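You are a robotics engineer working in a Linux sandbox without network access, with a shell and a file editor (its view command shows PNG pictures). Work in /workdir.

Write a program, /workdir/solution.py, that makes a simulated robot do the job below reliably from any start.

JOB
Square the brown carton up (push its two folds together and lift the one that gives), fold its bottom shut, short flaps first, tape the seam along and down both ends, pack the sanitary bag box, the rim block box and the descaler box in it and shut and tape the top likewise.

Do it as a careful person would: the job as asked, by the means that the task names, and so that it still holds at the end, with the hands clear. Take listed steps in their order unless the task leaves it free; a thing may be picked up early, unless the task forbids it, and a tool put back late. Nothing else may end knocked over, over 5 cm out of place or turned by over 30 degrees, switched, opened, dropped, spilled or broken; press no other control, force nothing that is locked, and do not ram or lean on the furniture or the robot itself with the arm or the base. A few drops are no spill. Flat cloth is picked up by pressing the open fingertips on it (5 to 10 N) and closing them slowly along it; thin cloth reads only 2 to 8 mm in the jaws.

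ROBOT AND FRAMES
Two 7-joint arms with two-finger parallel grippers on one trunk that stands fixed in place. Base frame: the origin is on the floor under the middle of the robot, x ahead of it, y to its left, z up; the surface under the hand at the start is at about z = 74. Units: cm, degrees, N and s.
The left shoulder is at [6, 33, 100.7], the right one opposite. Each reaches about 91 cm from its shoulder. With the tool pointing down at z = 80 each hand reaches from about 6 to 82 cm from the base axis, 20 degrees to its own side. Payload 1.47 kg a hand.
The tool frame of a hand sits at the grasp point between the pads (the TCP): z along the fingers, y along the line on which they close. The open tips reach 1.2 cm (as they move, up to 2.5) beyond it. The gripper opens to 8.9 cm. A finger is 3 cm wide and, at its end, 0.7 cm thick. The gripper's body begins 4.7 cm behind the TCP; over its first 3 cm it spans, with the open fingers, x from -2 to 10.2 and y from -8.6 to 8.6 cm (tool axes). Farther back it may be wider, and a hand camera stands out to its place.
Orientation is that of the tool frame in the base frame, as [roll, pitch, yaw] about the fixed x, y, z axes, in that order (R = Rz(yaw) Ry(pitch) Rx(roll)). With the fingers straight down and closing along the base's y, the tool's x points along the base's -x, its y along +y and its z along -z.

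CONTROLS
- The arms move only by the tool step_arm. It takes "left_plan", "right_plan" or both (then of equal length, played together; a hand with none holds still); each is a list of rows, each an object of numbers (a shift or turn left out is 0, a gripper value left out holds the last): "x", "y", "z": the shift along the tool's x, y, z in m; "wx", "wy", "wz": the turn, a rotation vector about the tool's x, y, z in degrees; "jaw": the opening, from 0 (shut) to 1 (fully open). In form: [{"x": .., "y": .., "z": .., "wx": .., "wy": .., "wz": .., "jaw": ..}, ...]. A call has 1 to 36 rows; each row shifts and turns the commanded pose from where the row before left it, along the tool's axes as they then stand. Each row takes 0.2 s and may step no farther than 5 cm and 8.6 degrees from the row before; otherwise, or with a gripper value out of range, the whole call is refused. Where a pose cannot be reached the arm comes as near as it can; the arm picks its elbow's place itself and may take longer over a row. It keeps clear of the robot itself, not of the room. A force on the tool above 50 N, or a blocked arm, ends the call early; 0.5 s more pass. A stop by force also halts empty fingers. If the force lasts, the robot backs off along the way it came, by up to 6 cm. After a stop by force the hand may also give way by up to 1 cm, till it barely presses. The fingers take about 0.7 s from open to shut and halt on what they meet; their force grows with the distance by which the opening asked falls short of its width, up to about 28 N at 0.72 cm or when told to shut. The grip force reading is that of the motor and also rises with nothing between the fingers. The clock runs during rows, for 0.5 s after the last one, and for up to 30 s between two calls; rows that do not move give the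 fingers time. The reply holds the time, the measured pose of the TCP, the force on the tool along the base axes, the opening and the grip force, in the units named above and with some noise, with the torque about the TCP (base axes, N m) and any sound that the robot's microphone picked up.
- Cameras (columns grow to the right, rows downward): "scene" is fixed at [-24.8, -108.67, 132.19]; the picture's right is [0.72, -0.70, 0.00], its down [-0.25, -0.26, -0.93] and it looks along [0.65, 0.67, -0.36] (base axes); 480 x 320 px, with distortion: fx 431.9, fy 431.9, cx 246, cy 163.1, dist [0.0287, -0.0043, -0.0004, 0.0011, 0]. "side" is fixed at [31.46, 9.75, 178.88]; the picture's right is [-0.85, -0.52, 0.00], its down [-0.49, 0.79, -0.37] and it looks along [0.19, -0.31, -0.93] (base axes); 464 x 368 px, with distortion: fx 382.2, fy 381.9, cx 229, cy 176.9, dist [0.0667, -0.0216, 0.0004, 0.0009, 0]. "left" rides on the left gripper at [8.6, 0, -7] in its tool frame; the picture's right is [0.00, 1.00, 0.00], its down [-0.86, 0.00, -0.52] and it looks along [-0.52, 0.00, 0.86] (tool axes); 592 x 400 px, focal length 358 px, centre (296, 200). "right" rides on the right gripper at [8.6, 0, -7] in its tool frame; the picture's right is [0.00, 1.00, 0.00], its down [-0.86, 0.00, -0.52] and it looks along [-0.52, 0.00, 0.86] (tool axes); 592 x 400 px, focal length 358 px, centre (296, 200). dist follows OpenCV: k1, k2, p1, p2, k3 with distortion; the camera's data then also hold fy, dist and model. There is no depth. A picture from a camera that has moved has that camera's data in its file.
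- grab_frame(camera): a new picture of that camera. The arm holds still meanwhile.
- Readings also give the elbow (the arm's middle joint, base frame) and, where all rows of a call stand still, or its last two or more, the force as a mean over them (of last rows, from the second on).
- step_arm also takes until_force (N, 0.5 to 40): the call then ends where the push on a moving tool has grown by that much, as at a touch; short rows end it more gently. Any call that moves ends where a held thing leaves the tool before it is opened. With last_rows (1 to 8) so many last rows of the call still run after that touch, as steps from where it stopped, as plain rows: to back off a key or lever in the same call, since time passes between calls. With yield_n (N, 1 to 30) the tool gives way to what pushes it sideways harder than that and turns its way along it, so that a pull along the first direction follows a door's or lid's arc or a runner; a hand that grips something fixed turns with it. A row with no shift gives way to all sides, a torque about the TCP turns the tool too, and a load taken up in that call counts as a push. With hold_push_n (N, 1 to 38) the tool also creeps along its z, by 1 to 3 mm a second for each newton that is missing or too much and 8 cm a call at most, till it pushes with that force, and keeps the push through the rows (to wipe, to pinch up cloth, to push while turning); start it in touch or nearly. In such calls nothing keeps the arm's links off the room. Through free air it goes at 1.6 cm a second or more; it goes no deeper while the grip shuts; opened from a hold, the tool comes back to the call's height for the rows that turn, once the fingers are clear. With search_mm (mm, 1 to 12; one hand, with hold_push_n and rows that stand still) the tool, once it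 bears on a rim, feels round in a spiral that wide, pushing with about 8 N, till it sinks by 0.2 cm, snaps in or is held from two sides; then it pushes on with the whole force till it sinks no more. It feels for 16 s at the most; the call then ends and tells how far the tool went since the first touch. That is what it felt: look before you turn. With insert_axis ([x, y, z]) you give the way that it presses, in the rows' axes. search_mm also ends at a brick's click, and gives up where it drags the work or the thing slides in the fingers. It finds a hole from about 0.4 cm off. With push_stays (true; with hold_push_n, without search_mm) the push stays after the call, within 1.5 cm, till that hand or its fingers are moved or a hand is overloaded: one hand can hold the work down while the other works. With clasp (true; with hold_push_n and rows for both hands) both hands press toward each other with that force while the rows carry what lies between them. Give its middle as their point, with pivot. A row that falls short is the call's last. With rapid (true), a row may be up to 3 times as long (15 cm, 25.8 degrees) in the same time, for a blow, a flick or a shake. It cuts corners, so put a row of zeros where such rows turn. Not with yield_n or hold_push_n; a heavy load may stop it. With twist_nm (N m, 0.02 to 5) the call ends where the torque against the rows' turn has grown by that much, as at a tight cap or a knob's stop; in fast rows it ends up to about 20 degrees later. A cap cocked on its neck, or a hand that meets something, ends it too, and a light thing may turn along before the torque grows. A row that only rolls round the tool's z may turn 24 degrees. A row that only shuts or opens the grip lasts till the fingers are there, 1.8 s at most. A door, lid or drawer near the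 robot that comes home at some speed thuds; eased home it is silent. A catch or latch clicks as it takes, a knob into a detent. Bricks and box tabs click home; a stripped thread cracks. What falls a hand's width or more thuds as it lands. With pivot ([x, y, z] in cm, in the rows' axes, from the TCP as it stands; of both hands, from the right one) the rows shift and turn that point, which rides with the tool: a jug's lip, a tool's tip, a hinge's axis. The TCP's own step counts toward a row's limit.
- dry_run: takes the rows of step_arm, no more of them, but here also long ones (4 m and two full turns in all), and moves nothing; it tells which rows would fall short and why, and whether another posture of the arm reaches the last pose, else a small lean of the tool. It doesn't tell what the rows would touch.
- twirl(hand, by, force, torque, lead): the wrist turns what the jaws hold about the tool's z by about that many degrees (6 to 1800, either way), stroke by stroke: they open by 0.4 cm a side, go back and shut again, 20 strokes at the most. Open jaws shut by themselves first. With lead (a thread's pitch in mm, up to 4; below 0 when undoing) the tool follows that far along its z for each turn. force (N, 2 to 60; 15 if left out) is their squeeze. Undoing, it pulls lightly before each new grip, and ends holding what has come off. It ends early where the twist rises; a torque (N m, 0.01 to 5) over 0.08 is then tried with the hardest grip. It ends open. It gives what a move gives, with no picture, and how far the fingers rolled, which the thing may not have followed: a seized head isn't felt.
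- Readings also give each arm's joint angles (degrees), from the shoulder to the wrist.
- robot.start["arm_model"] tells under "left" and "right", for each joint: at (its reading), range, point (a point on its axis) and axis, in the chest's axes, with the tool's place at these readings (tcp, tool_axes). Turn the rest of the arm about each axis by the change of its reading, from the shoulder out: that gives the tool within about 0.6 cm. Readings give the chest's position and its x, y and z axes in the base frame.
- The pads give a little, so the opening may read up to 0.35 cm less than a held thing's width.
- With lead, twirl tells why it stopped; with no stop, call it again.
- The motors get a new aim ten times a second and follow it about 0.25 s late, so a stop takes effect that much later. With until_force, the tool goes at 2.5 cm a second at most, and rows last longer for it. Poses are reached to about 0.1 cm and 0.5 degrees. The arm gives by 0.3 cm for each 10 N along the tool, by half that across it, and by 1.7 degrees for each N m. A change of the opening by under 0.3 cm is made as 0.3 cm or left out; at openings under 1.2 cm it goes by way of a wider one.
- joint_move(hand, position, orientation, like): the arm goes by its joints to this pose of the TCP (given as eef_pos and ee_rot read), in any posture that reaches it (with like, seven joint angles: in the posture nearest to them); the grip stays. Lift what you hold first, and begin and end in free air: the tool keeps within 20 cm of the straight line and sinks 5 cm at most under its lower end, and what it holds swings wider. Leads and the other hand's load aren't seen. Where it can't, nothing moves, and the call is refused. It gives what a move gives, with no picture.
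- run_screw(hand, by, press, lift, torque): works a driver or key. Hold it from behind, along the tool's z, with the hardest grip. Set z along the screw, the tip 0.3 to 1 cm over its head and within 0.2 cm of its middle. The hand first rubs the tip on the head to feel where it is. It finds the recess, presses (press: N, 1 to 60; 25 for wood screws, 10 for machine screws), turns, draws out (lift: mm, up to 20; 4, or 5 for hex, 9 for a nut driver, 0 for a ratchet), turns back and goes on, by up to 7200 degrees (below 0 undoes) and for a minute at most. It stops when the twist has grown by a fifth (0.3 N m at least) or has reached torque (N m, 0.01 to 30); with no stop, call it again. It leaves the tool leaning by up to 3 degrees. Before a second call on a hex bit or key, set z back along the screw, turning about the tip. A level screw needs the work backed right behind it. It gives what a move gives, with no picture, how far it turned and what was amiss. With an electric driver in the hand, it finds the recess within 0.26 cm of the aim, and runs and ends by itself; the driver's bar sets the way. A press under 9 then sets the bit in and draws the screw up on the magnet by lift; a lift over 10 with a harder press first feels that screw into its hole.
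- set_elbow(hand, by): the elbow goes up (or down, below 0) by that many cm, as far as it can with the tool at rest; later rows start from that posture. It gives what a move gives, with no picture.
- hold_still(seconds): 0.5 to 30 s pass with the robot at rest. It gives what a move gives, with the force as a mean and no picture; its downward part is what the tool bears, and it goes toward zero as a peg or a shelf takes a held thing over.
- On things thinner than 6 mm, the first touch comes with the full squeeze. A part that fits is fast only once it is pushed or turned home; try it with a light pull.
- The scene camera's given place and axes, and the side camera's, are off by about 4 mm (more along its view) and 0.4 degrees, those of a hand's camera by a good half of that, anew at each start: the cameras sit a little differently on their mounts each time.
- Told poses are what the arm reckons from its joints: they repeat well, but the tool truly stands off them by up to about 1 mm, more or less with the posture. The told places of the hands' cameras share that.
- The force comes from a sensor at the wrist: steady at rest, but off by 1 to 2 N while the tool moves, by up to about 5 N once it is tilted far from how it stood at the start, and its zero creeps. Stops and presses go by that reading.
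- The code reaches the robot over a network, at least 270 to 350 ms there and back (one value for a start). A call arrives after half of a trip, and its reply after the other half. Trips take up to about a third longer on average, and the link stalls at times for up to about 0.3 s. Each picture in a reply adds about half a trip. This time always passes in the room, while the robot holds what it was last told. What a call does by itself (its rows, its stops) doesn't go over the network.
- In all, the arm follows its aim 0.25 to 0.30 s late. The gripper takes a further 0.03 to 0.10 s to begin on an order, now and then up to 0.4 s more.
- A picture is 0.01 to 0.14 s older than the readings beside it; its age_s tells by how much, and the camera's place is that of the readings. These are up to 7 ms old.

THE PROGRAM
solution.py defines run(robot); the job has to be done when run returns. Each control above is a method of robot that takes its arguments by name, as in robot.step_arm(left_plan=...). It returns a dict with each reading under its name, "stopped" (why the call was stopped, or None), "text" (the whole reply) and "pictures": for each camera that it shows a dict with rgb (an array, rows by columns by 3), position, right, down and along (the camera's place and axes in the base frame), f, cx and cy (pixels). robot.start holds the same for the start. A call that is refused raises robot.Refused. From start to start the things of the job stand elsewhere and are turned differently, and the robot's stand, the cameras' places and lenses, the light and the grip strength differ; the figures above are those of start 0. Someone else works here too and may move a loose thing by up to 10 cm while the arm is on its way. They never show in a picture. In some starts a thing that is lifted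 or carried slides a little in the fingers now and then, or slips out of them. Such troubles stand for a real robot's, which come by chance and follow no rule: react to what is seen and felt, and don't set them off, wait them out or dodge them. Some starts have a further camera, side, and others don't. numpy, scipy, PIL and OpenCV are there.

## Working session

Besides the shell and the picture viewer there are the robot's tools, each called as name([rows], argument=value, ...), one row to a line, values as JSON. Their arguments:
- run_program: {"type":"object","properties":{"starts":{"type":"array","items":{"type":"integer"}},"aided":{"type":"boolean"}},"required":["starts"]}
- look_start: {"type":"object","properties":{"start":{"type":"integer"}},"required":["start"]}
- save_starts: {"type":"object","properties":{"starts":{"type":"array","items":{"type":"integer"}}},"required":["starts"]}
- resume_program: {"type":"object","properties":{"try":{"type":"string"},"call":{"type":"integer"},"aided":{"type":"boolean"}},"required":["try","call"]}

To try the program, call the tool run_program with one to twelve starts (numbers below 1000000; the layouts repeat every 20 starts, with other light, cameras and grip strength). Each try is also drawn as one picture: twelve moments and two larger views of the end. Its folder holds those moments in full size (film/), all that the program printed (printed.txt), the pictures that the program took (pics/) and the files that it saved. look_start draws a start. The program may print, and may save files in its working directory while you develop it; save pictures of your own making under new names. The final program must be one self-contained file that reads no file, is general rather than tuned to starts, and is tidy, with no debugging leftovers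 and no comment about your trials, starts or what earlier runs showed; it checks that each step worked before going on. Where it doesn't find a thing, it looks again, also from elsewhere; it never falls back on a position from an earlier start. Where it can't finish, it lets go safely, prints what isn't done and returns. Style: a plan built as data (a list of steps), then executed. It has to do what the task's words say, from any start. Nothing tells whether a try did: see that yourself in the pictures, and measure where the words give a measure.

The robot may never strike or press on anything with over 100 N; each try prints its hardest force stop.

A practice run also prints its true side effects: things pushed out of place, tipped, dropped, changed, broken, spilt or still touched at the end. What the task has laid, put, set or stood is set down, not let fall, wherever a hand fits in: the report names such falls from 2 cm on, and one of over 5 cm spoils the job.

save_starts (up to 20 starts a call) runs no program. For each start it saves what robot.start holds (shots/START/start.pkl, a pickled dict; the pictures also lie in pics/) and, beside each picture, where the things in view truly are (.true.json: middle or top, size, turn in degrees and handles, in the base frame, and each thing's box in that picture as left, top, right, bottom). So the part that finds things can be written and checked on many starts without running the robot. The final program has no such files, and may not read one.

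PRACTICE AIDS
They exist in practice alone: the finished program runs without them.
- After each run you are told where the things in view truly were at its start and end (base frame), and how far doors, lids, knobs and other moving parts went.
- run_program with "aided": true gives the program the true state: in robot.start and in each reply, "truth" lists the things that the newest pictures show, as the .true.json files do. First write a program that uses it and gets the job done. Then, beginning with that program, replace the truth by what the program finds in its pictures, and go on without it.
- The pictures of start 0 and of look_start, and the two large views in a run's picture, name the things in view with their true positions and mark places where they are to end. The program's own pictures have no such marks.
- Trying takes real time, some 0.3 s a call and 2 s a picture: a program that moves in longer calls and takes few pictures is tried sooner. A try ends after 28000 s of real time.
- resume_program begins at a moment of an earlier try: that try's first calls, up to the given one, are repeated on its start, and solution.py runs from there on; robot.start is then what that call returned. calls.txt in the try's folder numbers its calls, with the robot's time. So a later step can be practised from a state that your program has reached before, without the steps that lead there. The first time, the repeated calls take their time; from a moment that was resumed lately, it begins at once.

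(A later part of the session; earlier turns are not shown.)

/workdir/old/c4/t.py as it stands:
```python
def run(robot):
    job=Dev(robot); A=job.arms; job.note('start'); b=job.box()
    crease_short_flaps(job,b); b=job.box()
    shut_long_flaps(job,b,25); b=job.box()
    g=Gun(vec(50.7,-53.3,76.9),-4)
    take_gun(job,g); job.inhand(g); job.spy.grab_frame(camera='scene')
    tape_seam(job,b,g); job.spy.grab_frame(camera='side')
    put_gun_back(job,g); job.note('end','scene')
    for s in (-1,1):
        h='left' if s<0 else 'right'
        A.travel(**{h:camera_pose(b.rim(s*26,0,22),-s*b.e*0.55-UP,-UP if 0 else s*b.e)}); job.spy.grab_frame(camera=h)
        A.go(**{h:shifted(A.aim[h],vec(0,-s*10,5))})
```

```bash
cd /workdir && cat vis.py && cat dev.py && cat t.py && cat mk.sh
```

```text
# ---------------------------------------------------------------- seeing

# Each colour's range of hue, and the tint from which on it counts where it is pale and where it is deep.
COLOURS = {'brown': (25, 73, 0.14, 0.18), 'tape': (45, 73, 0.52, 0.52), 'red': (-8, 30, 0.2, 0.5),
           'gun': (-8, 73, 0.42, 0.45), 'pink': (-70, -8, 0.11, 0.4), 'green': (120, 200, 0.12, 0.4),
           'blue': (200, 262, 0.2, 0.4)}

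# The fingers, the gripper with its camera, and the wrist, in the tool's axes.
HAND_SHAPE = [block((-2, -5, -4), (2, 5, 2.6)), block((-6, -8, -12), (11.5, 8, -3)), block((-6, -6, -30), (6, 6, -12))]


def table_grey(rgb):
    """The colour that a camera gives to the grey table."""
    pixels = rgb.reshape(-1, 3) + 1.0
    high, low = pixels.max(1), pixels.min(1)
    grey = pixels[(low > 0.7 * high) & (low > 70) & (high < 250)]
    return np.median(grey / grey.mean(1, keepdims=True), 0)


class View:
    """A hand camera's picture, with each pixel's hue and tint against the table's grey."""

    def __init__(self, picture, grey):
        self.place, self.focus = vec(*picture['position']), picture['f']
        self.frame = np.array([picture['right'], picture['down'], picture['along']], float)
        self.centre = vec(picture['cx'] - 0.5, picture['cy'] - 0.5)
        red, green, blue = cv2.split(cv2.GaussianBlur(picture['rgb'] / grey, (0, 0), 0.8) + 3)
        warm, yellow = np.log(red / green), np.log(green / blue)
        self.hue, self.tint = wrap(np.degrees(np.arctan2(yellow, warm)) - 100) + 100, np.hypot(warm, yellow)
        self.known = (np.maximum(np.maximum(red, green), blue) > 45).astype(np.uint8)
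        self.maps = {}
        self.rgb = picture['rgb']  #D

    def remounted(self, error):
        """The view from a camera that sits off by error: cm along and degrees about its axes."""
        view = copy.copy(self)
        view.place = self.place + error[:3] @ self.frame
        view.frame = cv2.Rodrigues(np.radians(error[3:]))[0] @ self.frame
        return view

    def project(self, points):
        local = (points - self.place) @ self.frame.T
        return self.centre + self.focus * local[..., :2] / np.maximum(local[..., 2:], 1.0)

    def ground(self, pixels, height):
        """Where the rays through the pixels meet the level of that height over the table."""
        rays = np.c_[(pixels - self.centre) / self.focus, np.ones(len(pixels))] @ self.frame
        return self.place + rays * (TABLE + height - self.place[2]) / rays[:, 2:]

    def holds(self, point, margin):
        column, row = self.project(point)
        return margin < column < self.known.shape[1] - margin and margin < row < self.known.shape[0] - margin

    def outline(self, bodies):
        """The pixels that convex bodies, each given by its corners, cover."""
        mask = np.zeros_like(self.known)
        for corners in bodies:
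            cv2.fillConvexPoly(mask, cv2.convexHull((self.project(corners) * 16).astype(np.int32)), 1, shift=4)
        return mask

    def hide(self, bodies):
        ahead = [body for body in bodies if ((body - self.place) @ self.frame[2]).max() > 1]
        self.known[self.outline(ahead) > 0] = 0

    def evidence(self, colour):
        """From 1 where a pixel has the colour to -1 where it has not; 0 where it tells nothing."""
        if colour not in self.maps:
            first, last, pale, deep = COLOURS[colour]
            tint = self.tint * ((self.hue > first) & (self.hue < last))
            edge = np.clip(0.5 * cv2.dilate(tint, np.ones((7, 7))), pale, deep)
            self.maps[colour] = (np.clip(2 * (tint / edge - 1), -1, 1) * self.known).astype(np.float32)
        return self.maps[colour]

    def patch(self, colour, height):
        """The colour's largest patch, as points at that height over the table."""
        mask = cv2.morphologyEx((self.evidence(colour) > 0).astype(np.uint8), cv2.MORPH_CLOSE, np.ones((5, 5)))
        count, labels, stats, _ = cv2.connectedComponentsWithStats(cv2.erode(mask, np.ones((3, 3))))
        if count < 2 or stats[1:, 4].max() < 150:
            return np.zeros((0, 3))
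        return self.ground(np.argwhere(labels == 1 + stats[1:, 4].argmax())[:, ::-1], height)


def support(views, thing):
    """How much the views speak for the thing being as it is given."""
    return sum(cv2.sumElems(cv2.copyTo(view.evidence(colour), view.outline(bodies)))[0]
               for colour, bodies in thing.bodies().items() for view in views)


def agreement(views, thing):
    """The share of the thing's outline that is filled with its colour, less what spills out around it."""
    area = miss = 0
    for colour, bodies in thing.bodies().items():
        for view in views:
            inside, evidence = view.outline(bodies), view.evidence(colour)
            around = cv2.dilate(inside, np.ones((21, 21))) > inside
            filled = cv2.morphologyEx(evidence, cv2.MORPH_CLOSE, np.ones((9, 9)))
            area += np.count_nonzero(inside & view.known)
            miss += np.count_nonzero(filled[inside > 0] < 0) + np.count_nonzero(evidence[around] > 0)
    return 1 - miss / area if area > 300 else 0.0


def fit(views, make, guess, spread):
    """The thing make(*values) that the views support best, sought around a guess."""
    guess, spread = vec(*guess), vec(*spread)
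    random, mean, scatter = np.random.default_rng(0), np.zeros(len(guess)), np.eye(len(guess))
    for _ in range(12 + 5 * len(guess)):
        tries = random.multivariate_normal(mean, scatter, 32)
        scores = [support(views, make(*guess + spread * t)) - 10 * t @ t for t in tries]
        best = tries[np.argsort(scores)[-8:]]
        scatter = 0.6 * scatter + 0.4 * (best - mean).T @ (best - mean) / len(best)
        mean = best.mean(0)
    thing = make(*guess + spread * mean)
    thing.agreement = agreement(views, thing)
    return thing


def best_of(things):
    return max(things, key=lambda thing: thing.agreement, default=None)


def largest_patch(views, colour, height):
    """The middle and the long axis's heading of the colour's largest patch, or None."""
    points = max((view.patch(colour, height) for view in views), key=len)
    if not len(points):
        return None
    middle = points.mean(0)
    return middle, bearing(np.linalg.eigh(np.cov((points - middle)[:, :2].T))[1][:, 1])


def spot_good(views, name, floor=0.0):
    """One of the goods, on whichever of its long faces it lies, or None."""
    colour, (length, width, height) = GOODS[name][:2]
    patch = largest_patch(views, colour, floor + height / 2)
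    if not patch:
        return None
    wide, tall = (Solid.box(colour, size, at_height(patch[0], floor), patch[1]).refit(views, 1.5)
                  for size in ((length, width, height), (length, height, width)))
    good = tall if tall.agreement > wide.agreement + 0.04 else wide
    return good if good.agreement > 0.6 else None


def spot_gun(views):
    """The tape gun as it lies on the table, or None."""
    patch = largest_patch(views, 'red', 2 * GUN_HEIGHT)
    if not patch:
        return None
    guns = []
    for yaw in (0, 45, -45, 90, -90):
        for part in (HUB, HANDLE.mean(0)):
            frame = turn(UP, yaw)
            guns.append(Solid(GUN, at_height(patch[0] - frame @ part, GUN_HEIGHT), frame).refit(views, 1.5))
            if guns[-1].agreement > 0.85:
                return guns[-1]
    gun = best_of(guns)
    return gun if gun.agreement > 0.7 else None


def spot_carton(views, expected, stances):
    """The carton as it is expected, else wherever it is in one of the stances; or None."""
    found = [expected.refit(views)] if expected else []
    patch = largest_patch(views, 'brown', 4)
    if patch and not (found and found[0].agreement > 0.9):
        x, y = patch[0][:2]
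        flaps = getattr(expected, 'flaps', (0, 0, 0, 0))
        for stance in stances:
            for yaw in (240, 270, 300):
                guess = (flat_carton(x, y, yaw) if stance == 'flat' else
                         Carton(stance, x, y, yaw, 50) if stance == 'lying' else Carton(stance, x, y, yaw, 80, flaps))
                found.append(guess.refit(views, 2.5).refit(views))
    carton = best_of(found)
    return carton if carton and carton.agreement > 0.8 else None


class Eyes:
    """The two hand cameras."""

    def __init__(self, robot, arms):
        self.robot, self.arms = robot, arms
        self.grey, self.error, self.views = {}, {h: np.zeros(6) for h in HANDS}, []

    def look(self, hand):
        picture = self.robot.grab_frame(camera=hand)['pictures'][hand]
        if hand not in self.grey:
            self.grey[hand] = table_grey(picture['rgb'])
        view = View(picture, self.grey[hand]).remounted(self.error[hand])
        other = HANDS[hand == 'left']
        place, frame, _ = self.arms.pose(other)
        parts = [place + part @ frame.T for part in HAND_SHAPE]
        elbow = vec(*self.arms.reply[other + '_elbow']) + block((-6, -6, -6), (6, 6, 6))
        view.hide(parts + [np.vstack([parts[-1][::2], elbow])])
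        return view

    def look_from(self, **poses):
        for h, pose in poses.items():
            self.arms.swing(h, pose)
        self.arms.grip(**{h: 1 for h in poses})
        return [self.look(h) for h in poses]

    def seek(self, name, spot, point, hands=HANDS, aside=30):
        """What spot finds in views from high up on either side of a point, and from elsewhere if need be."""
        for ahead, wider, height in ((0, 0, 53), (-7, -10, 60), (5, 9, 50)):
            poses = {}
            for h in hands:
                y = np.clip(point[1] + aside + wider, -12, 32) if h == 'left' else np.clip(point[1] - aside - wider, -62, -27)
                place = vec(np.clip(point[0], 44, 54) + ahead, y, TABLE + height)
                poses[h] = camera_pose(place, at_height(point, 9) - place, vec(-1, 0, 0))
            self.views = self.look_from(**poses)
            thing = spot(self.views)
            if thing:
                return thing
        raise Trouble(f'the {name} is not to be seen')

    def calibrate(self, hand, views, things):
        """Finds how the camera sits off from how the same things appear in views with the hand turned."""
        marks = [HUB if thing.shape is GUN else thing.size * UP / 2 for thing in things]
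        sightings = []
        for view in views:
            for i, thing in enumerate(things):
                seen = thing.refit([view], 0.5)
                if seen.agreement > 0.75 and view.holds(seen.point(marks[i]), 35):
                    sightings.append((view, i, view.project(seen.point(marks[i]))))

        def misses(values):
            points = [t.point(m) + vec(*d, 0) for t, m, d in zip(things, marks, values[6:].reshape(-1, 2))]
            pixels = [(view.remounted(values[:6]).project(points[i]) - pixel) / 0.7 for view, i, pixel in sightings]
            return np.concatenate([values[:6] / 0.25, values[6:] / 10, *pixels])

        error = least_squares(misses, np.zeros(6 + 2 * len(things)), loss='soft_l1').x[:6]
        print('cal', hand, len(sightings), error.round(2), np.abs(misses(least_squares(misses, np.zeros(6 + 2 * len(things)), loss='soft_l1').x)[6:]).max().round(1))  #D
        if np.abs(error).max() < 1:
            self.error[hand] = self.error[hand] + error
            return [view.remounted(error) for view in views]
        return views

    def in_hand(self, hand, thing, grasp):
        """How a thing, taken with that grasp, sits in the fingers now; None if it is not there."""
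        view = self.look(hand)
        pose = place, tool, _ = self.arms.pose(hand)
        frame = tool @ grasp[1].T

        def make(x, y, z, pitch):
            swung = turn(tool[:, 1], pitch) @ frame
            return thing.placed(place + tool @ vec(x, y, z) - swung @ grasp[0], swung)

        held = fit([view], make, (0, 0, 0, 0), (0.7, 0.15, 0.7, 4))
        self.held = held  #D
        return held.grasp_of(pose) if held.agreement > 0.7 else None


import pickle, traceback, time
np.set_printoptions(precision=1, suppress=True, linewidth=170)
ARM_MODEL={'left': {'at': [38.24, -15.62, -1.5, 117.59, -0.4, 78.04, -143.08], 'range': [[-175.0, 175.0], [-116.0, 118.0], [-175.0, 175.0], [-3.0, 181.0], [-175.0, 175.0], [-95.0, 178.0], [-175.0, 175.0]], 'point': [[6.0, 33.0, 0.0], [6.0, 33.0, 0.0], [-0.2, 37.88, 28.22], [3.86, 34.86, 29.63], [31.98, 13.83, 30.11], [31.98, 13.83, 30.11], [38.05, 9.27, 20.4]], 'axis': [[0.0, 0.0, -1.0], [0.619, 0.7854, 0.0], [0.2115, -0.1667, -0.9631], [0.599, 0.8007, -0.0071], [-0.7825, 0.5871, 0.2075], [0.6001, 0.7999, -0.0002], [0.0004, 0.0, 1.0]], 'slides': [False, False, False, False, False, False, False], 'tcp': [38.05, 9.27, 5.42], 'tool_axes': [[-1.0, -0.0008, 0.0004], [-0.0008, 1.0, 0.0], [-0.0004, 0.0, -1.0]]}, 'right': {'at': [81.67, -28.91, -46.37, 114.3, -20.56, 86.78, -139.69], 'range': [[-175.0, 175.0], [-116.0, 118.0], [-175.0, 175.0], [-3.0, 181.0], [-175.0, 175.0], [-95.0, 178.0], [-175.0, 175.0]], 'point': [[6.0, -33.0, 0.0], [6.0, -33.0, 0.0], [3.95, -47.02, 25.65], [8.17, -44.43, 27.4], [36.31, -24.11, 32.72], [36.31, -24.11, 32.72], [42.11, -19.2, 23.02]], 'axis': [[0.0, 0.0, 1.0], [-0.9895, 0.1448, 0.0], [-0.07, -0.4784, 0.8754], [-0.591, 0.7268, 0.3499], [0.7612, 0.6461, -0.0562], [-0.6471, 0.7624, -0.0008], [0.0005, -0.0006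, -1.0]], 'slides': [False, False, False, False, False, False, False], 'tcp': [42.11, -19.21, 8.04], 'tool_axes': [[-1.0, -0.0003, -0.0005], [-0.0003, 1.0, -0.0006], [0.0005, -0.0006, -1.0]]}}
class Spy:
    """robot wrapper that keeps the truth"""
    def __init__(s,robot):
        s.r=robot; s.T={}; s.start=dict(robot.start); s.start.setdefault('arm_model',ARM_MODEL); s.Refused=robot.Refused; s.keep(robot.start); s.n=0
    def keep(s,r):
        for t in r.get('truth') or []: s.T[t['name'].replace('brown carton ','')]=t
        if r.get('stopped') and 'left the tool' not in r['stopped']: print('   STOP',r['stopped'][:150])
        return r
    def __getattr__(s,k):
        f=getattr(s.r,k)
        def g(**kw):
            s.n+=1; r=s.keep(f(**kw))
            pickle.dump((s.n,k,kw,{a:b for a,b in r.items() if a not in ('pictures','truth')}),open('log.pkl','ab')); return r
        return g
class Dev(Job):
    def __init__(s,robot):
        s.spy=Spy(robot); Job.__init__(s,s.spy); s.f0=np.zeros(3); s.k=0
    def save(s):
        f=lambda v:('@',type(v).__name__,v.__dict__) if isinstance(v,(Solid,Carton)) else {k:f(x) for k,x in v.items()} if isinstance(v,dict) else v
        pickle.dump(dict(job=f({k:v for k,v in s.__dict__.items() if k not in('arms','eyes','spy')}),eyes=(s.eyes.error,s.eyes.grey),arms=(s.arms.aim,s.arms.laden),T=s.spy.T),open(f'state{s.spy.n}.pkl','wb'))
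    def load(s,run,n):
        def f(v):
            if isinstance(v,tuple) and len(v)==3 and isinstance(v[0],str) and v[0]=='@':
                o=object.__new__(globals()[v[1]]); o.__dict__.update(v[2])
                if 'red' in getattr(o,'shape',()): o.shape=GUN
                return o
            return {k:f(x) for k,x in v.items()} if isinstance(v,dict) else v
        d=STATE; s.__dict__.update(f(d['job'])); s.eyes.error,s.eyes.grey=d['eyes']; s.arms.aim,s.arms.laden=d['arms']; s.spy.T={**d['T'],**s.spy.T}; s.spy.n=n+1
    def true(s):
        T=s.spy.T; k=vec(*T['back wall']['centre']); f=vec(*T['brown carton']['centre']); a=-vec(*T['back wall']['axis'])
        e=vec(*T['back wall']['pivot'])-k; e=unit(e-a*(a@e))
        return (f+k)/2,bearing(e)%360,a[2],T['left wall']['now']
    def flaps(s):
        T=s.spy.T
        return ' '.join(e[0]+':'+','.join(str(int(T[f'{w} {e} flap']['now'])) if f'{w} {e} flap' in T else '?' for w in ('front','right','back','left')) for e in ('bottom','top'))
    def state(s):
        try: m,y,az,th=s.true(); return f"C{m} e{y:.0f} az{az:.1f} th{th:.0f} {s.flaps()}"
        except KeyError: return ''
    def note(s,tag):
        A=s.arms
        print(f"  {tag} {A.reply['clock']:.0f} L{A.force('left').round().astype(int)} R{A.force('right').round().astype(int)} w{A.opening('left'):.1f},{A.opening('right'):.1f}",s.state(),A.sounds[7:60])
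    def q(s): print('   q',s.arms.joints('left').round().astype(int),s.arms.joints('right').round().astype(int))
    def dump(s,tag,views,thing):
        s.k+=1
        pickle.dump(dict(views=[dict(rgb=v.rgb,place=v.place,frame=v.frame,known=np.packbits(v.known)) for v in views],grey=s.eyes.grey,T=s.spy.T),open(f'd{s.k:02d}_{tag}.pkl','wb'))
        ims=[]
        for v in views:
            im=v.rgb[...,::-1].copy(); im[v.known==0]//=2
            for bodies in thing.bodies().values():
                cv2.drawContours(im,cv2.findContours(v.outline(bodies),cv2.RETR_LIST,cv2.CHAIN_APPROX_NONE)[0],-1,(0,255,0),1)
            ims.append(im)
        cv2.imwrite(f'o{s.k:02d}_{tag}.jpg',np.hstack(ims))
    def saw(s,views=None,all=False):
        b=s.box; s.dump(b.stance,views or s.eyes.views,b)
        try: m,y,az,th=s.true(); err=f'err{(b.middle-m)[:2].round(2)} {wrap(b.yaw-y,180):.1f}'
        except KeyError: err=''
        print(f"  saw{s.k} {b.stance} a{b.agreement:.2f} {err}",(f'th{b.angle:.0f} {b.flaps.round().astype(int)}' if b.stance!='flat' else ''),'|',s.state())
        if all:
            for n,g in (*s.goods.items(),('red tape gun',s.gun)): s.saw_thing(n,g)
    def saw_thing(s,n,g):
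        t=s.spy.T.get(n)
        print(f"  {n[:8]} {g.middle} {g.yaw:.0f} a{g.agreement:.2f}",f"err{(g.middle-t['centre']).round(2)} {wrap(g.yaw-t['yaw'],180):.1f}" if t else '')
    def roller(s,key):
        A=s.arms; box=s.box; p,R,_=A.pose('right'); g=s.gun_grasp; x=p+R@g[1].T@(ROLLER-g[0])-box.rim(0,0,0); B=np.array([box.e,box.near,UP]); f=A.force('right')-s.f0
        try: m,y,az,th=s.true(); d=f'box{(B@(m-box.middle))[:2]} {wrap(y-box.yaw,180):.0f}'
        except KeyError: d=''
        t=s.spy.T.get('red tape gun'); ga=''
        if t:
            c=vec(*t['centre']); u=unit(c-vec(*t['handles'][0])); ga=f"gun{np.degrees(np.arcsin(u@box.near)):.0f}"
        print('  ',key,'at',B@x,'F',B@f,'Ty',round(R[:,1]@A.reply['right_ft_torque'],2),'L',A.force('left')[2],d,ga,A.sounds[7:50])
    def inhand(s,g,g0=GUN_GRASP,name='red tape gun'):
        h=s.eyes.held; t=s.spy.T.get(name)
        pitch=lambda g: np.degrees(np.arctan2(abs(g[1][0,2]),-g[1][2,2]))
        print(f'  inhand a{h.agreement:.2f}',(f'{g[0].round(2)} {pitch(g):.1f} nominal {g0[0].round(2)} {pitch(g0):.1f}' if g else None),f"err{(h.frame.T@(h.middle-t['centre'])).round(2)}" if t else '', (h.frame.T@(h.point(vec(-9.3,-1.75,0))-t['handles'][0])).round(2) if t and 'handles' in t else '')
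def play(job,steps):
    for st in steps:
        print(f"## {st.name} call {job.spy.n} t={job.arms.reply['clock']:.0f}")
        try: st.action(job,*st.arguments)
        except Trouble as t:
            print('TROUBLE',t); job.note('trouble'); job.q(); job.spy.grab_frame(camera='side' if 'side' in job.spy.start['pictures'] else 'scene'); return False
        job.save()
    print('DONE',job.arms.reply['clock']); return True
def run(robot):
    job=Dev(robot); job.load(*RESUME); arms,box=job.arms,job.box
    g=job.gun_grasp; job.gun_grasp=(g[0]+vec(-0.15,0,0),g[1])
    def roll(*keys, step=0.7):
        arms.go(step=step, swing=4, right=[rolling(job, job.gun_grasp, along, height, tilt) for along, height, tilt in keys]); job.roller(keys[-1])
    arms.go(step=0.5, left=seam_hand(box, 8, -0.7, -1.1))
    roll((-16, 5, 12), (-15.5, -6.4, 6), step=2.5); job.f0 = arms.force('right')
    roll((-13.6, -6.4, 6), (-11.8, -6.2, 6))
    roll((-11.8, -3, 8)); roll((-11.9, -0.4, 8))
    roll((-12.9, 0.85, 8), (-12.5, 1.65, 8), (-11.5, 1.65, 8), (-11, 0.9, 8),(-10,0.9,8))
    for k in ((-8.5,0.9,8),(-6, 0.85, 8),(-3.5,.85,8), (-1, 0.85, 8)): roll(k)
    arms.wait(1); job.roller('wait'); print(arms.reply['text'][-80:])
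    job.spy.grab_frame(camera='left'); job.spy.grab_frame(camera='side'); job.spy.grab_frame(camera='right')
cd /workdir; cat core.py things.py vis.py steps.py dev.py > solution.py
if [ -n "$1" ]; then python3 -c "
import sys;print('STATE=pickle.loads(%r)'%open(sys.argv[1],'rb').read())" runs/$1*/state$2.pkl >> solution.py; echo "RESUME=('$1',$2)" >> solution.py; fi
cat t.py >> solution.py; python3 -m py_compile solution.py; python3 -m pyflakes solution.py 2>/dev/null; date
```

```bash
cd /workdir && sed -n 1,330p steps.py
```

```text
# ---------------------------------------------------------------- the job

class Job:
    """The robot, and where the things were last seen."""

    def __init__(self, robot):
        self.arms = Arms(robot, robot.start['arm_model'])
        self.eyes = Eyes(robot, self.arms)
        self.box = self.gun = self.gun_place = self.gun_grasp = self.spot = self.taken_at = None
        self.goods = {}

    def see_carton(self, expected=None, hands=HANDS):
        """Looks where and how the carton is."""
        expected = expected or self.box
        stances = ('flat', 'lying', 'standing') + (('upright',) if expected and expected.stance in ('standing', 'upright') else ())
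        point = expected.middle if expected else vec(45, -20, TABLE)
        self.box = self.eyes.seek('carton', lambda views: spot_carton(views, expected, stances), point, hands)
        self.saw()  #D
        return self.box

    def see_good(self, name):
        point = self.goods[name].middle if name in self.goods else vec(46, 10, TABLE)
        self.goods[name] = self.eyes.seek(name, lambda views: spot_good(views, name), point, ['left'], 0)
        return self.goods[name]

    def see_gun(self):
        point = self.gun.middle if self.gun else vec(48, -50, TABLE)
        self.gun = self.eyes.seek('tape gun', spot_gun, point, ['right'], 0)
        return self.gun

    def let_go(self):
        """Sets down what the hands carry, frees them and lifts them clear."""
        arms = self.arms
        arms.wait()
        arms.aim = {h: arms.pose(h) for h in HANDS}
        if self.gun_grasp and arms.opening('right') > 1.2:
            arms.go(step=1.5, right=shifted(arms.aim['right'], 14 * UP))
            put_gun_back(self)
        elif self.taken_at and arms.opening('left') > 2 and arms.reply['left_grasp_force'] > 3:
            high = [(at_height(pose[0], 26), pose[1], None) for pose in (arms.aim['left'], self.taken_at)]
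            arms.go(step=3, left=high)
            arms.go(touch=4, left=self.taken_at)
        elif arms.laden and not self.gun_grasp and not self.taken_at:
            arms.go(touch=3, **{h: shifted(arms.aim[h], -5 * UP) for h in arms.laden})
        arms.laden.clear()
        self.gun_grasp = self.taken_at = None
        arms.grip(**{h: np.clip((arms.opening(h) + 0.8) / 8.9, 0.4, 1) for h in HANDS})
        back = {h: shifted(arms.aim[h], -3 * arms.aim[h][1][:, 2]) for h in HANDS}
        arms.go(step=2, **{h: [pose, shifted(pose, max(0, TABLE + 38 - pose[0][2]) * UP)] for h, pose in back.items()})


def check(condition, trouble):
    if not condition:
        raise Trouble(trouble)


def survey(job):
    """Finds the things, and from views with the hands turned three ways, how the cameras sit."""
    eyes = job.eyes
    places = {'left': vec(46, 10, TABLE), 'right': vec(50, -46, TABLE)}
    outward = {'left': heading(90), 'right': heading(270)}
    turned = eyes.look_from(**{h: camera_pose(places[h] + 48 * UP, -UP, outward[h]) for h in HANDS})
    ahead = eyes.look_from(**{h: camera_pose(places[h] + 56 * UP, -UP, vec(-1, 0, 0)) for h in HANDS})
    job.goods = {name: spot_good([turned[0], ahead[0]], name) or job.see_good(name) for name in GOODS}
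    job.gun = spot_gun([turned[1], ahead[1]]) or job.see_gun()
    flat = spot_carton(turned + ahead, None, ['flat']) or job.see_carton()
    marks = {'left': np.mean([good.middle for good in job.goods.values()], 0), 'right': job.gun.point(HUB)}
    near = eyes.look_from(**{h: (at_height(marks[h] + 2 * outward[h], 23), axes(-UP, outward[h]), 1) for h in HANDS})
    left = eyes.calibrate('left', [turned[0], ahead[0], near[0]], list(job.goods.values()))
    right = eyes.calibrate('right', [turned[1], ahead[1], near[1]], [job.gun])
    job.goods = {name: good.refit(left, 0.5) for name, good in job.goods.items()}
    job.gun, job.box = job.gun.refit(right, 0.5), flat.refit(left + right, 0.5)
    job.saw(left + right, True)  #D


# ---------------------------------------------------------------- squaring up

def room_around(job, places, length, width):
    """How far the goods and the tape gun are from a rectangle of that size at each of the places (x, y, yaw)."""
    bodies = [body for thing in (*job.goods.values(), job.gun) for part in thing.bodies().values() for body in part]
    points = np.vstack([np.linspace(body, np.roll(body, k, 0), 7).reshape(-1, 3) for body in bodies for k in (2, 4)])
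    points = np.vstack([points, job.gun.point(ROLLER + 1.5 * CIRCLE)])
    dx, dy, (c, s) = points[:, 0] - places[:, :1], points[:, 1] - places[:, 1:2], cos_sin(places[:, 2:])
    return np.maximum(np.abs(c * dx + s * dy) - length / 2, np.abs(c * dy - s * dx) - width / 2).min(1)


def place_grid(*values):
    return np.column_stack([axis.ravel() for axis in np.meshgrid(*values)])


def flat_place(job):
    """A place close by, within easy reach, at which the hands fit in at both folds."""
    start = vec(*job.box.middle[:2], job.box.yaw % 360)
    places = place_grid(start[0] + np.arange(-6, 4.1), start[1] + np.arange(-8, 8.1, 0.5), np.arange(258, 279, 5.0))
    room = np.minimum(room_around(job, places, 41.6, 27.2), room_around(job, places, 50, 9))
    on_way = np.min([room_around(job, start + k * (places - start), 41.6, 27.2) for k in (0.25, 0.5, 0.75)], 0)
    cost = 10 * np.maximum(0, 2 - room) + 30 * np.maximum(0, 0.8 - on_way) + np.abs(places - (*WORK_SPOT, 268)) @ (0.5, 0.15, 0.1)
    return places[cost.argmin()]


def free_place(job, yaws, length, width):
    """The place nearest to the work spot at which a rectangle of that size is clear of the other things."""
    places = place_grid(np.arange(40, 47.1), np.arange(-32, -9.9, 0.5), [0])
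    room = np.min([room_around(job, places + (0, 0, yaw), length, width) for yaw in yaws], 0)
    cost = 10 * np.maximum(0, 2 - room) + np.abs(places[:, :2] - WORK_SPOT) @ (2, 1)
    return at_height(places[cost.argmin()], 0)


def make_room(job):
    """Slides the flat carton under both hands' fingertips to where there is room at its folds."""
    def hands(x, y, yaw, height):
        return [side_hand(vec(x, y, TABLE + height) + s * 11 * heading(yaw), s * heading(yaw + 30 * s), 0) for s in (-1, 1)]

    if job.box.stance != 'flat':
        return
    arms, start, end = job.arms, (*job.box.middle[:2], job.box.yaw % 360), flat_place(job)
    print('drag', vec(*start), end, room_around(job, end[None], 41.6, 27.2), room_around(job, end[None], 50, 9))  #D
    if np.abs(end - start) @ (1, 1, 0.3) > 1.5:
        arms.travel(**dict(zip(HANDS, hands(*start, 14))))
        arms.go(**both([hands(*start, 2.5)]))
        arms.go(step=0.5, **both([hands(*start, 0.55)]))
        job.note('pressed')  #D
        arms.go(step=1.0, swing=3, **both([hands(*k, 0.55) for k in between([start, end], 6)]))
        arms.go(step=2.0, **both([hands(*end, 8)]))
    flat = job.see_carton(flat_carton(*end))
    check(flat.stance == 'flat' and np.abs(vec(*flat.middle[:2], flat.yaw % 360) - end) @ (1, 1, 0.3) < 3,
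          'the flat carton did not come to its place')


def push_folds(job):
    """Pushes the folds together, lifts the left one, and lets the opened carton down on its front wall."""
    if job.box.stance != 'flat':
        return
    arms, e = job.arms, job.box.e
    apex = at_height(job.box.middle, 0) + (LONG - SHORT) / 2 * e

    def hands(front, right, squeeze, lean, lift=0.0):
        (cf, sf), (cr, sr) = cos_sin(front), cos_sin(right)
        skin = BOARD * max(sf, sr) - squeeze
        return (side_hand(apex - (24 * cf + skin) * e + max(0.2 + lift, 24 * sf - 2.6) * UP, -e, lean),
                side_hand(apex + (17 * cr + skin) * e + max(0.2, 17 * sr - 2.6) * UP, e, lean))

    arms.travel(**dict(zip(HANDS, [shifted(pose, 14 * UP, 0.55) for pose in hands(0, 0, -1, 0)])))
    arms.go(**both([[shifted(pose, 6 * UP) for pose in hands(0, 0, -1, 0)]]))
    check(not arms.go(touch=8, **both([hands(0, 0, -1, 0)])), 'a hand met something beside a fold')
    arms.go(step=0.5, **both([hands(0, 0, 0.5, 0)]))
    job.note('touch')  #D
    arms.go(step=0.4, **both([hands(0, 0, 0.6, 0, 2), hands(0, 0, 1.6, 0, 2)]))
    job.note('crack')  #D
    opening = [(5, 0, 1.5, 0, 2), (12, 8, 1.3, 0, 2), (22, 22, 0.6, 3, 2), (35, 40, 0.3, 10, 2), (48, 60, 0.2, 16, 2)]
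    laying = [opening[-1], (32, 58, 0.2, 14, 0), (16, 54, 0.2, 10, 0), (5, 50, 0, 5, 0), (0, 42, -0.5, 3, 0), (0, 25, -1, 3, 0)]
    arms.go(**both([hands(*k) for k in between(opening, 8)]))
    job.note('open')  #D
    arms.wait(3)
    arms.go(**both([hands(*k) for k in between(laying, 7)]))
    arms.go(**{h: shifted(arms.aim[h], 20 * UP) for h in HANDS})
    box = job.see_carton(Carton('lying', *(apex - 6 * e)[:2], job.box.yaw, 45))
    check(box.stance != 'flat' and box.angle > 25, 'the carton did not open')


def stand_up(job):
    """Takes the lying carton by the upper flap that faces the robot and stands it on its far end."""
    def hand(pitch, point, jaw):
        c, s = cos_sin(wrap(box.yaw - 232))
        return point, axes(c * turn(e, -pitch) @ -box.near + s * e, e), jaw

    arms, box, e = job.arms, job.box, job.box.e
    if box.stance != 'lying':
        return
    foot = free_place(job, [box.yaw], LONG + SHORT * cos_sin(box.angle)[0], SHORT) - 3 * heading(0)
    grasp = hand(12, box.point(0, 1, REACH - 0.6) - 3.5 * e, 0.7)
    way = []
    for k in np.linspace(0, 1, 16)[1:]:
        height = np.interp(k, [0, 0.15, 0.5, 0.75, 1], [box.middle[2] - TABLE, 11, 15.5, 16.5, 15.5])
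        centre = at_height(box.middle + (foot - box.middle) * k, height)
        way.append(hand(12 + 93 * k, centre + turn(e, -90 * k) @ (grasp[0] - box.middle), 0))
    before = shifted(grasp, -7 * grasp[1][:, 2], 0.7)
    arms.swing('left', shifted(before, 22 * UP), [before, grasp, *way])
    arms.go(left=before)
    arms.go(step=1.5, left=grasp)
    arms.grip(left=0)
    job.note('pinched')  #D
    check(arms.opening('left') > 0.15, 'the fingers missed the flap')
    arms.laden.add('left')
    arms.go(step=2.5, swing=5, left=way)
    job.note('turned')  #D
    arms.go(step=0.6, swing=4, left=hand(92, way[-1][0] - 1.7 * UP, 0))
    arms.laden.clear()
    arms.grip(left=0.6)
    arms.go(left=shifted(arms.aim['left'], 6 * UP - 4 * arms.aim['left'][1][:, 2]))
    box = job.see_carton(Carton('standing', *(foot + 1.5 * (e + box.near))[:2], box.yaw, box.angle + 10))
    check(box.stance == 'standing', 'the carton does not stand')


def square_up(job):
    """Holds the standing carton by its short flaps, works its creases past square and sets it down square."""
    def hands(x, y, yaw, angle, height, jaw=None):
        frame = axes(-UP, heading(yaw + angle))
        return [(vec(x, y, TABLE + height) + s * LONG / 2 * heading(yaw), frame, jaw) for s in (-1, 1)]

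    arms, box = job.arms, job.box
    job.spot = free_place(job, SEAM_YAW + np.arange(0, 31, 10), LONG + 1, SHORT + 2)
    start = (*box.middle[:2], box.yaw % 360, box.angle)
    end = (*job.spot[:2], SEAM_YAW)
    past = 135 if box.angle < 90 else 55
    arms.travel(**dict(zip(HANDS, hands(*start, 33, 0.6))))
    arms.go(step=2, **both([hands(*start, 25.4)]))
    arms.grip(left=0, right=0)
    job.note('pinch')  #D
    check(min(map(arms.opening, HANDS)) > 0.15, 'the fingers missed a short flap')
    arms.laden.update(HANDS)
    keys = [(*start, 25.4), (*start, 26.4), (*start[:3], past, 26.4)]
    arms.go(swing=5, **both([hands(*k) for k in between(keys, 12)]))
    arms.wait(1)
    job.note('over')  #D
    arms.go(swing=5, **both([hands(*k) for k in between([keys[-1], (*start[:3], 90, 26.4), (*end, 90, 26.4)], 7)]))
    arms.go(step=0.5, **both([hands(*end, 90, 25.35)]))
    arms.laden.clear()
    arms.grip(left=0.5, right=0.5)
    arms.go(**both([hands(*end, 90, 33)]))
    box = job.see_carton(Carton('standing', *end))
    check(box.stance == 'standing' and abs(box.angle - 90) < 6, 'the carton is not square')


# ---------------------------------------------------------------- shutting and taping

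def on_flap(hinge, out, angle, radius):
    """A point on a flap's outer face, when it is folded in by that angle."""
    c, s = cos_sin(angle)
    return hinge + radius * (c * UP - s * out) + 0.2 * (c * out + s * UP)


def fold_hand(hinge, out, angle, lean=15):
    """A shut hand, nearly upright, that holds a flap at that angle."""
    if angle <= 90 - lean:
        return side_hand(on_flap(hinge, out, angle, 7.3), out, lean, jaw=0)
    pose = side_hand(on_flap(hinge, out, angle, 4.3), out, lean, jaw=0)
    return shifted(pose, -3 * pose[1][:, 0], 0)


def seam_hand(box, along, across, height):
    """The left hand, reaching in low from the robot's side to press on the shut flaps."""
    return low_hand(box.rim(along, across, height), box.near, 66)


def fold_short_flaps(job):
    """Folds both short flaps in past level, so that they stay nearly shut."""
    def hands(angle, lift=0.0):
        return [shifted(fold_hand(box.rim(s * LONG / 2, 0, -BOARD), s * box.e, angle), lift * UP, 0) for s in (-1, 1)]

    arms, box = job.arms, job.box
    arms.travel(**dict(zip(HANDS, hands(-20, 7))))
    arms.go(step=2, **both([hands(a) for a in np.linspace(-20, 122, 21)]))
    job.note('creased')  #D
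    arms.wait(6)
    arms.go(step=2, **both([hands(a) for a in np.linspace(122, 66, 9)] + [hands(60, 10)]))
    box = job.see_carton(box.folded(box.flaps[0], 65, box.flaps[2], 65))
    check(min(box.flaps[1::2]) > 35, 'a short flap stands up')


def fold_long_flaps(job):
    """The right hand keeps both short flaps down till the left has turned the near long flap over them.
    Then it folds the far one, and the left hand takes over both at the seam."""
    arms, box = job.arms, job.box
    e, near, near_rest, far_rest = box.e, box.near, box.flaps[0], box.flaps[2]

    def keeper(height, back=0.0):
        return low_hand(box.rim(-5.3 + back, -2.8, height), e, 66)

    def pincher(angle, back=0.0, jaw=None):
        up = turn(e, -angle) @ UP
        frame = axes(e - 0.2 * up, up)
        return box.rim(-11.6, SHORT / 2, 0) + 6.8 * up - back * frame[:, 2], frame, jaw

    def far_hand(angle, lift=0.0):
        return shifted(fold_hand(box.rim(-5, -SHORT / 2, 0), -near, angle), lift * UP, 0)

    def near_hand(angle, lift=0.0):
        return low_hand(on_flap(box.rim(6, SHORT / 2, 0), near, angle, 7.5) + lift * UP, near, 66)

    arms.swing('left', shifted(pincher(near_rest, 8), 14 * UP), [pincher(a) for a in np.linspace(near_rest, 60, 6)])
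    arms.travel(left=shifted(pincher(near_rest, 6), 5 * UP, 0.6), right=keeper(14))
    job.q()  #D
    arms.go(step=2, left=[pincher(near_rest, 5), pincher(near_rest)], right=keeper(3.5))
    arms.grip(left=0)
    check(arms.opening('left') > 0.15, 'the fingers missed the near flap')
    arms.go(step=0.8, right=keeper(-1.8))
    job.note('kept')  #D
    arms.go(swing=5, left=[pincher(a) for a in np.linspace(near_rest, 45, 10)])
    job.note('45')  #D
    arms.go(step=1.5, right=[keeper(2, 1), keeper(4, 4), keeper(8, 7), keeper(14, 9)])
    arms.go(swing=5, left=[pincher(a) for a in (50, 55, 60)])
    arms.travel(right=far_hand(far_rest - 20, 8))
    angles = [*np.linspace(far_rest - 20, 45, 10), *np.linspace(50, 90, 6)]
    arms.go(step=1.8, right=[far_hand(a) for a in angles] + [far_hand(90, -0.8)])
    job.note('far 90')  #D
    arms.grip(left=0.3)
    arms.go(step=2, left=[pincher(55, 4), shifted(pincher(50, 7), 8 * UP)])
    arms.swing('left', low_hand(box.rim(-16, 20, 20), near, 0))
    arms.swing('left', near_hand(10, 12))
    arms.go(left=near_hand(10, 4))
    job.q()  #D
    arms.go(step=1.5, left=[near_hand(a) for a in np.linspace(10, 85, 10)])
    arms.go(step=0.8, left=[seam_hand(box, *k) for k in ((8, 0.2, 0.6), (8, -0.9, 0.6), (8, -0.9, -0.8))])
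    job.note('held')  #D
    arms.go(step=2, right=far_hand(90, 12))
    box = job.see_carton(box.folded(90, 90, 90, 90), ['right'])
    check(min(box.flaps[::2]) > 75, 'a long flap stands up')


def close_in(job, hand, thing, pose_over, spot, lifts, onward):
    """Comes down over a thing by stages and looks at each, in case it has been moved."""
    arms = job.arms
    for _ in range(3):
        arms.swing(hand, pose_over(thing, lifts[0]), [pose_over(thing, lift) for lift in (0, 23)] + onward)
        for lift in lifts:
            arms.go(**{hand: pose_over(thing, lift)})
            before, thing = thing, spot([job.eyes.look(hand)])
            check(thing, 'a thing is no longer where it was')
            if np.linalg.norm(thing.middle - before.middle) > 1.5 or abs(wrap(thing.yaw - before.yaw, 180)) > 12:
                break
        else:
            return thing
        arms.go(**{hand: shifted(arms.aim[hand], (lifts[0] - lift) * UP)})
    raise Trouble('a thing does not stay in its place')


def over_gun(gun, grasp, lift, jaw=None):
```

```bash
cd /workdir && sed -n 330,570p steps.py
```

```text
def over_gun(gun, grasp, lift, jaw=None):
    return shifted(gun.hand_at(grasp), lift * UP, jaw)


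def take_gun(job):
    """Takes the tape gun by its handle, and looks how it sits in the hand."""
    arms = job.arms
    ready = rolling(job, GUN_GRASP, -2, 6, 25, -4)
    gun = job.gun = close_in(job, 'right', job.see_gun(), lambda gun, lift: over_gun(gun, GUN_GRASP, lift, 0.55),
                             spot_gun, (17,), [ready, rolling(job, GUN_GRASP, -15, -6, 6)])
    job.saw_thing('red tape gun', gun)  #D
    job.gun_place = job.gun_place or gun
    arms.go(step=2.5, right=over_gun(gun, GUN_GRASP, 5))
    arms.go(step=2, right=gun.hand_at(GUN_GRASP))
    arms.grip(right=0)
    check(1.5 < arms.opening('right') < 2.8, 'the fingers missed the handle')
    job.gun_grasp = GUN_GRASP
    arms.laden.add('right')
    arms.go(step=1.5, right=over_gun(gun, GUN_GRASP, 5))
    arms.go(step=3, right=over_gun(gun, GUN_GRASP, 24))
    arms.go(step=3, swing=5, right=ready)
    grasp = job.eyes.in_hand('right', gun, GUN_GRASP)
    job.inhand(grasp)  #D
    check(grasp, 'the tape gun does not sit right in the hand')
    job.gun_grasp = grasp


def rolling(job, grasp, along, height, tilt, across=0.0):
    """The hand's pose with the roller there over the carton, and the handle tilted from upright along the seam."""
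    side = -job.box.near
    ahead = turn(side, tilt) @ -UP
    frame = np.column_stack([ahead, np.cross(side, ahead), side])
    return job.gun.placed(job.box.rim(along, across, height) - frame @ ROLLER, frame).hand_at(grasp)


def tape_seam(job):
    """Rolls the tape up the far end, along the seam and down the near end, and cuts it there."""
    def roll(*keys, step=0.7):
        arms.go(step=step, swing=4, right=[rolling(job, job.gun_grasp, along, height, tilt) for along, height, tilt in keys])
        job.roller(keys[-1])  #D

    arms, box = job.arms, job.box
    arms.go(step=0.5, left=seam_hand(box, 8, -0.7, -1.1))
    roll((-16, 5, 12), (-15.5, -6.4, 6), step=2.5)
    job.q(); job.f0 = arms.force('right')  #D
    roll((-13.6, -6.4, 6), (-11.8, -6.2, 6))
    roll((-11.8, -3, 8), (-11.9, -0.4, 8))
    roll((-12.9, 0.85, 8), (-12.5, 1.65, 8), (-11.5, 1.65, 8), (-11, 0.9, 8), (-6, 0.85, 8), (-1, 0.85, 8))
    arms.go(step=1.2, left=[seam_hand(box, *k) for k in ((8, -0.5, 1.6), (4, 5.5, 1.6), (4, 5.5, -0.9))])
    roll((5, 0.75, 28), (11.5, 0.65, 45))
    roll((13.2, 0.7, 52), (14.2, 0.4, 58), (14, -0.8, 60), (12.3, -1.1, 60), (12.1, -3.5, 60), (12.1, -6.2, 60))
    roll((12.2, -6.2, 50), (12.5, -6.2, 42), (13.0, -6.2, 37))
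    roll((16, -5.5, 40), (16, 4, 42), step=1.5)
    arms.go(step=2, left=seam_hand(box, 4, 9, 7))


def put_gun_back(job):
    arms, gun = job.arms, job.gun_place
    grasp = job.eyes.in_hand('right', gun, job.gun_grasp) or job.gun_grasp
    job.inhand(grasp)  #D
    arms.go(step=3, swing=5, right=over_gun(gun, grasp, 20))
    arms.go(step=3, right=over_gun(gun, grasp, 3))
    arms.go(step=0.5, right=gun.hand_at(grasp))
    job.note('gun down')  #D
    arms.laden.discard('right')
    job.gun, job.gun_grasp = gun, None
    arms.grip(right=0.5)
    arms.go(step=2, right=over_gun(gun, grasp, 20))


def taped(views, points):
    """The share of the points at which a view shows tape."""
    shown = []
    for view in views:
        columns, rows = np.round(view.project(points)).astype(int).T
        tape = view.evidence('tape')
        shown.append(tape[np.clip(rows, 0, tape.shape[0] - 1), np.clip(columns, 0, tape.shape[1] - 1)] > 0)
    return np.any(shown, 0).mean()


def check_seam(job):
    box = job.see_carton(job.box.folded(90, 90, 90, 90))
    views = job.eyes.views
    seam = taped(views, np.array([box.rim(s, t, 0.2) for s in np.arange(-11, 11.1) for t in (-0.8, 0.8)]))
    ends = [taped([view], np.array([box.rim(s * 12.4, t, -z) for t in (-0.8, 0.8) for z in (1, 1.7, 2.4, 3.1)]))
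            for s, view in zip((-1, 1), views)]
    print('tape', round(seam, 2), ends)  #D


# ---------------------------------------------------------------- turning over and packing

def turn_over(job):
    """Clasps the carton by its end walls and rolls it over, rocking on the fingertips as it goes."""
    def hands(x, y, height, yaw, spin, lean, gap):
        e, (c, s) = heading(yaw), cos_sin(lean)
        up = turn(e, spin) @ UP
        poses = []
        for out in (-e, e):
            frame = axes(-c * up - s * out, c * out - s * up)
            touch = vec(x, y, TABLE + height) + (LONG / 2 + BOARD / 2 + gap) * out + (0.5 if lean <= 90 else -2.5) * up
            poses.append((touch - frame @ vec(-1.5 if lean <= 90 else 1.5, 0, tip_length(0.8)), frame, 0.8))
        return poses

    def clearing(spin):
        c, s = cos_sin(spin)
        return max((REACH * c if c > 0 else -(HALF_WALL + 0.3) * c) + (SHORT / 2 + 0.2) * s + 1.5, 6 + 8.7 * s)

    arms, box, squeeze, level = job.arms, job.box, -0.7, 260
    if box.stance == 'upright':
        return
    x, y, start, spot, rest = *box.middle[:2], box.yaw % 360, job.spot[:2], HALF_WALL + 0.3
    arms.travel(**dict(zip(HANDS, hands(x, y, REACH + 12, start, 0, 35, 4))))
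    arms.go(step=3, **both([hands(x, y, REACH, start, 0, 35, gap) for gap in (3, 0.8)]))
    arms.go(step=0.4, **both([hands(x, y, REACH, start, 0, 35, squeeze)]))
    job.note('clasped')  #D
    keys = [(x, y, REACH, start, 0, 35, squeeze), (x, y, REACH + 1.5, start, 0, 35, squeeze),
            (*spot, REACH + 1.5, level, 0, 50, squeeze)]
    arms.go(step=1.5, swing=5, **both([hands(*k) for k in between(keys, 5)]))
    for part in np.split(np.linspace(5, 180, 36), 2):
        arms.go(step=2, swing=6, **both([hands(*spot, clearing(a), level, a, 50 + a * 68 / 180, squeeze) for a in part]))
        job.note('spin'); job.q()  #D
    keys = [(*spot, rest + 1.5, level, 180, 118, squeeze), (*spot, rest + 1.5, SEAM_YAW, 180, 118, squeeze)]
    arms.go(step=2, swing=4, **both([hands(*k) for k in between(keys, 5)]))
    arms.go(step=0.4, **both([hands(*spot, rest - 0.2, SEAM_YAW, 180, 118, gap) for gap in (squeeze, 0.6)]))
    arms.go(step=3, **both([hands(*spot, rest + lift, SEAM_YAW, 180, 118, 3) for lift in (1, 18)]))
    check(job.see_carton(Carton('upright', *spot, SEAM_YAW)).stance == 'upright', 'the carton is not turned over')


def spread_long_flaps(job):
    """Bends the long flaps outward, to make room for the hand."""
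    def hands(angle, lift=0.0):
        (c, s), poses = cos_sin(angle), []
        for out in (box.near, -box.near):
            inner = box.rim(0, 0, lift) + SHORT / 2 * out + 6.5 * (c * UP + s * out) + 0.3 * (s * UP - c * out)
            pose = side_hand(inner, out, 12, jaw=0)
            poses.append(shifted(pose, -3 * pose[1][:, 0], 0))
        return poses

    arms, box = job.arms, job.box
    arms.travel(**dict(zip(HANDS, hands(-12, 8))))
    job.q()  #D
    arms.go(step=1.5, **both([hands(a) for a in np.linspace(-12, 52, 9)]))
    job.note('spread')  #D
    arms.wait(2)
    arms.go(step=2, **both([hands(a) for a in (40, 25, 10)] + [hands(10, 10)]))
    box = job.see_carton(box.folded(-25, 0, -25, 0))
    check(max(box.flaps[::2]) < -14, 'the long flaps are still in the way')


def packing_hand(tip, way, jaw=None):
    """The left hand with its fingertips at tip, leaning so that camera and wrist fit between the long walls."""
    c, s = cos_sin(14)
    frame = axes(s * way - c * UP, way)
    return tip - 2.3 * frame[:, 2], frame, jaw


def pick_up(job, name):
    """Takes a small box by its width."""
    def over(good, lift, jaw=None):
        way = heading(wrap(good.yaw + 30, 180) - 30)
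        return packing_hand(at_height(good.middle, max(0.9, good.size[2] - 2.8) + lift), way, jaw)

    arms = job.arms
    good = close_in(job, 'left', job.see_good(name), lambda good, lift: over(good, lift, (good.size[1] + 1.8) / 8.9),
                    lambda views: spot_good(views, name), (22, 7), [packing_hand(job.box.rim(0, 0, 13), -job.box.near)])
    job.saw_thing(name, good)  #D
    job.goods[name], pose = good, over(good, 0)
    check(not arms.go(touch=5, left=[over(good, 5), pose]), f'the fingers met something at the {name}')
    arms.grip(left=(good.size[1] - 0.45) / 8.9)
    print('  grip', arms.reply['left_grasp_force'], arms.opening('left'))  #D
    check(arms.reply['left_grasp_force'] > 4, f'the fingers missed the {name}')
    job.taken_at = pose
    arms.laden.add('left')
    arms.go(step=3, left=over(good, 23))
    return good.grasp_of(pose)


def pack(job, name):
    """Sets a small box down crosswise in the carton and pushes it to its place."""
    def hand(along, height, across=0.0, jaw=None):
        return packing_hand(at_height(box.rim(along, across, 0), FLOOR + height), -box.near, jaw)

    arms, box, (entry, final) = job.arms, job.box, GOODS[name][2:]
    grasp = pick_up(job, name)
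    good = job.goods[name]
    _, width, height = good.size
    depth = max(0.9, height - 2.8)
    arms.travel(left=hand(entry, 23))
    seen = job.eyes.in_hand('left', good, grasp)
    job.inhand(seen, grasp, name)  #D
    check(seen, f'the {name} does not sit right in the hand')
    slid = (grasp[1].T @ (grasp[0] - seen[0]))[0]
    across = 0.3 + np.clip(slid, -0.8, 0.8)
    arms.go(step=2.5, left=[hand(entry, 21, across), hand(entry, depth + 11, across)])
    arms.go(touch=5, left=hand(entry, depth - 0.1, across))
    job.note('down')  #D
    check(arms.pose('left')[0][2] < hand(entry, depth + 1.6)[0][2], f'the {name} does not go down into the carton')
    arms.laden.clear()
    job.taken_at = None
    arms.grip(left=(width + 0.9) / 8.9)
    arms.go(step=2, left=hand(entry, height + 1.5, 0.3))
    if final != entry:
        sense = np.sign(final)
        beside, end = entry - sense * (width / 2 + 2.2), final - sense * (width / 2 + 0.8)
        arms.go(step=2, left=hand(beside, height + 1.5, 0.3))
        arms.grip(left=0)
        arms.go(touch=5, left=hand(beside, 1.1, 0.3))
        arms.go(step=0.8, left=hand(end, 1.1, 0.3))
        job.note('pushed')  #D
        arms.go(step=2, left=hand(end - sense, 3, 0.3))
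    arms.go(step=2.5, left=[shifted(arms.aim['left'], 12 * UP), hand(final / 2, 23, 0.3, 1)])
    good = spot_good([job.eyes.look('left')], name, FLOOR)
    check(good and np.all(np.abs(box.local(good.middle)) < (LONG / 2, SHORT / 2)), f'the {name} is not in the carton')
    job.saw_thing(name, good); print('  in box', box.local(good.middle), round(wrap(good.yaw - box.yaw - 90, 180)))  #D
    job.goods[name] = good


# ---------------------------------------------------------------- the plan

Step = namedtuple('Step', 'name action arguments back', defaults=((), 0))


def closing(end):
    return [Step(f'fold the short {end} flaps in', fold_short_flaps),
            Step(f'fold the long {end} flaps shut', fold_long_flaps, back=1),
            Step(f'take the tape gun for the {end}', take_gun, back=2),
            Step(f'tape the {end} seam', tape_seam, back=3),
            Step(f'put the tape gun back after the {end}', put_gun_back),
            Step(f'check the {end} seam', check_seam)]


PLAN = [Step('find the things', survey),
        Step('make room at the folds', make_room),
        Step('push the folds together and lift the one that gives', push_folds, back=1),
        Step('stand the carton up', stand_up, back=2),
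        Step('square the carton', square_up, back=3),
        *closing('bottom'),
        Step('turn the carton over', turn_over),
        Step('spread the long flaps', spread_long_flaps),
        *[Step(f'pack the {name}', pack, (name,)) for name in GOODS],
        *closing('top')]
```

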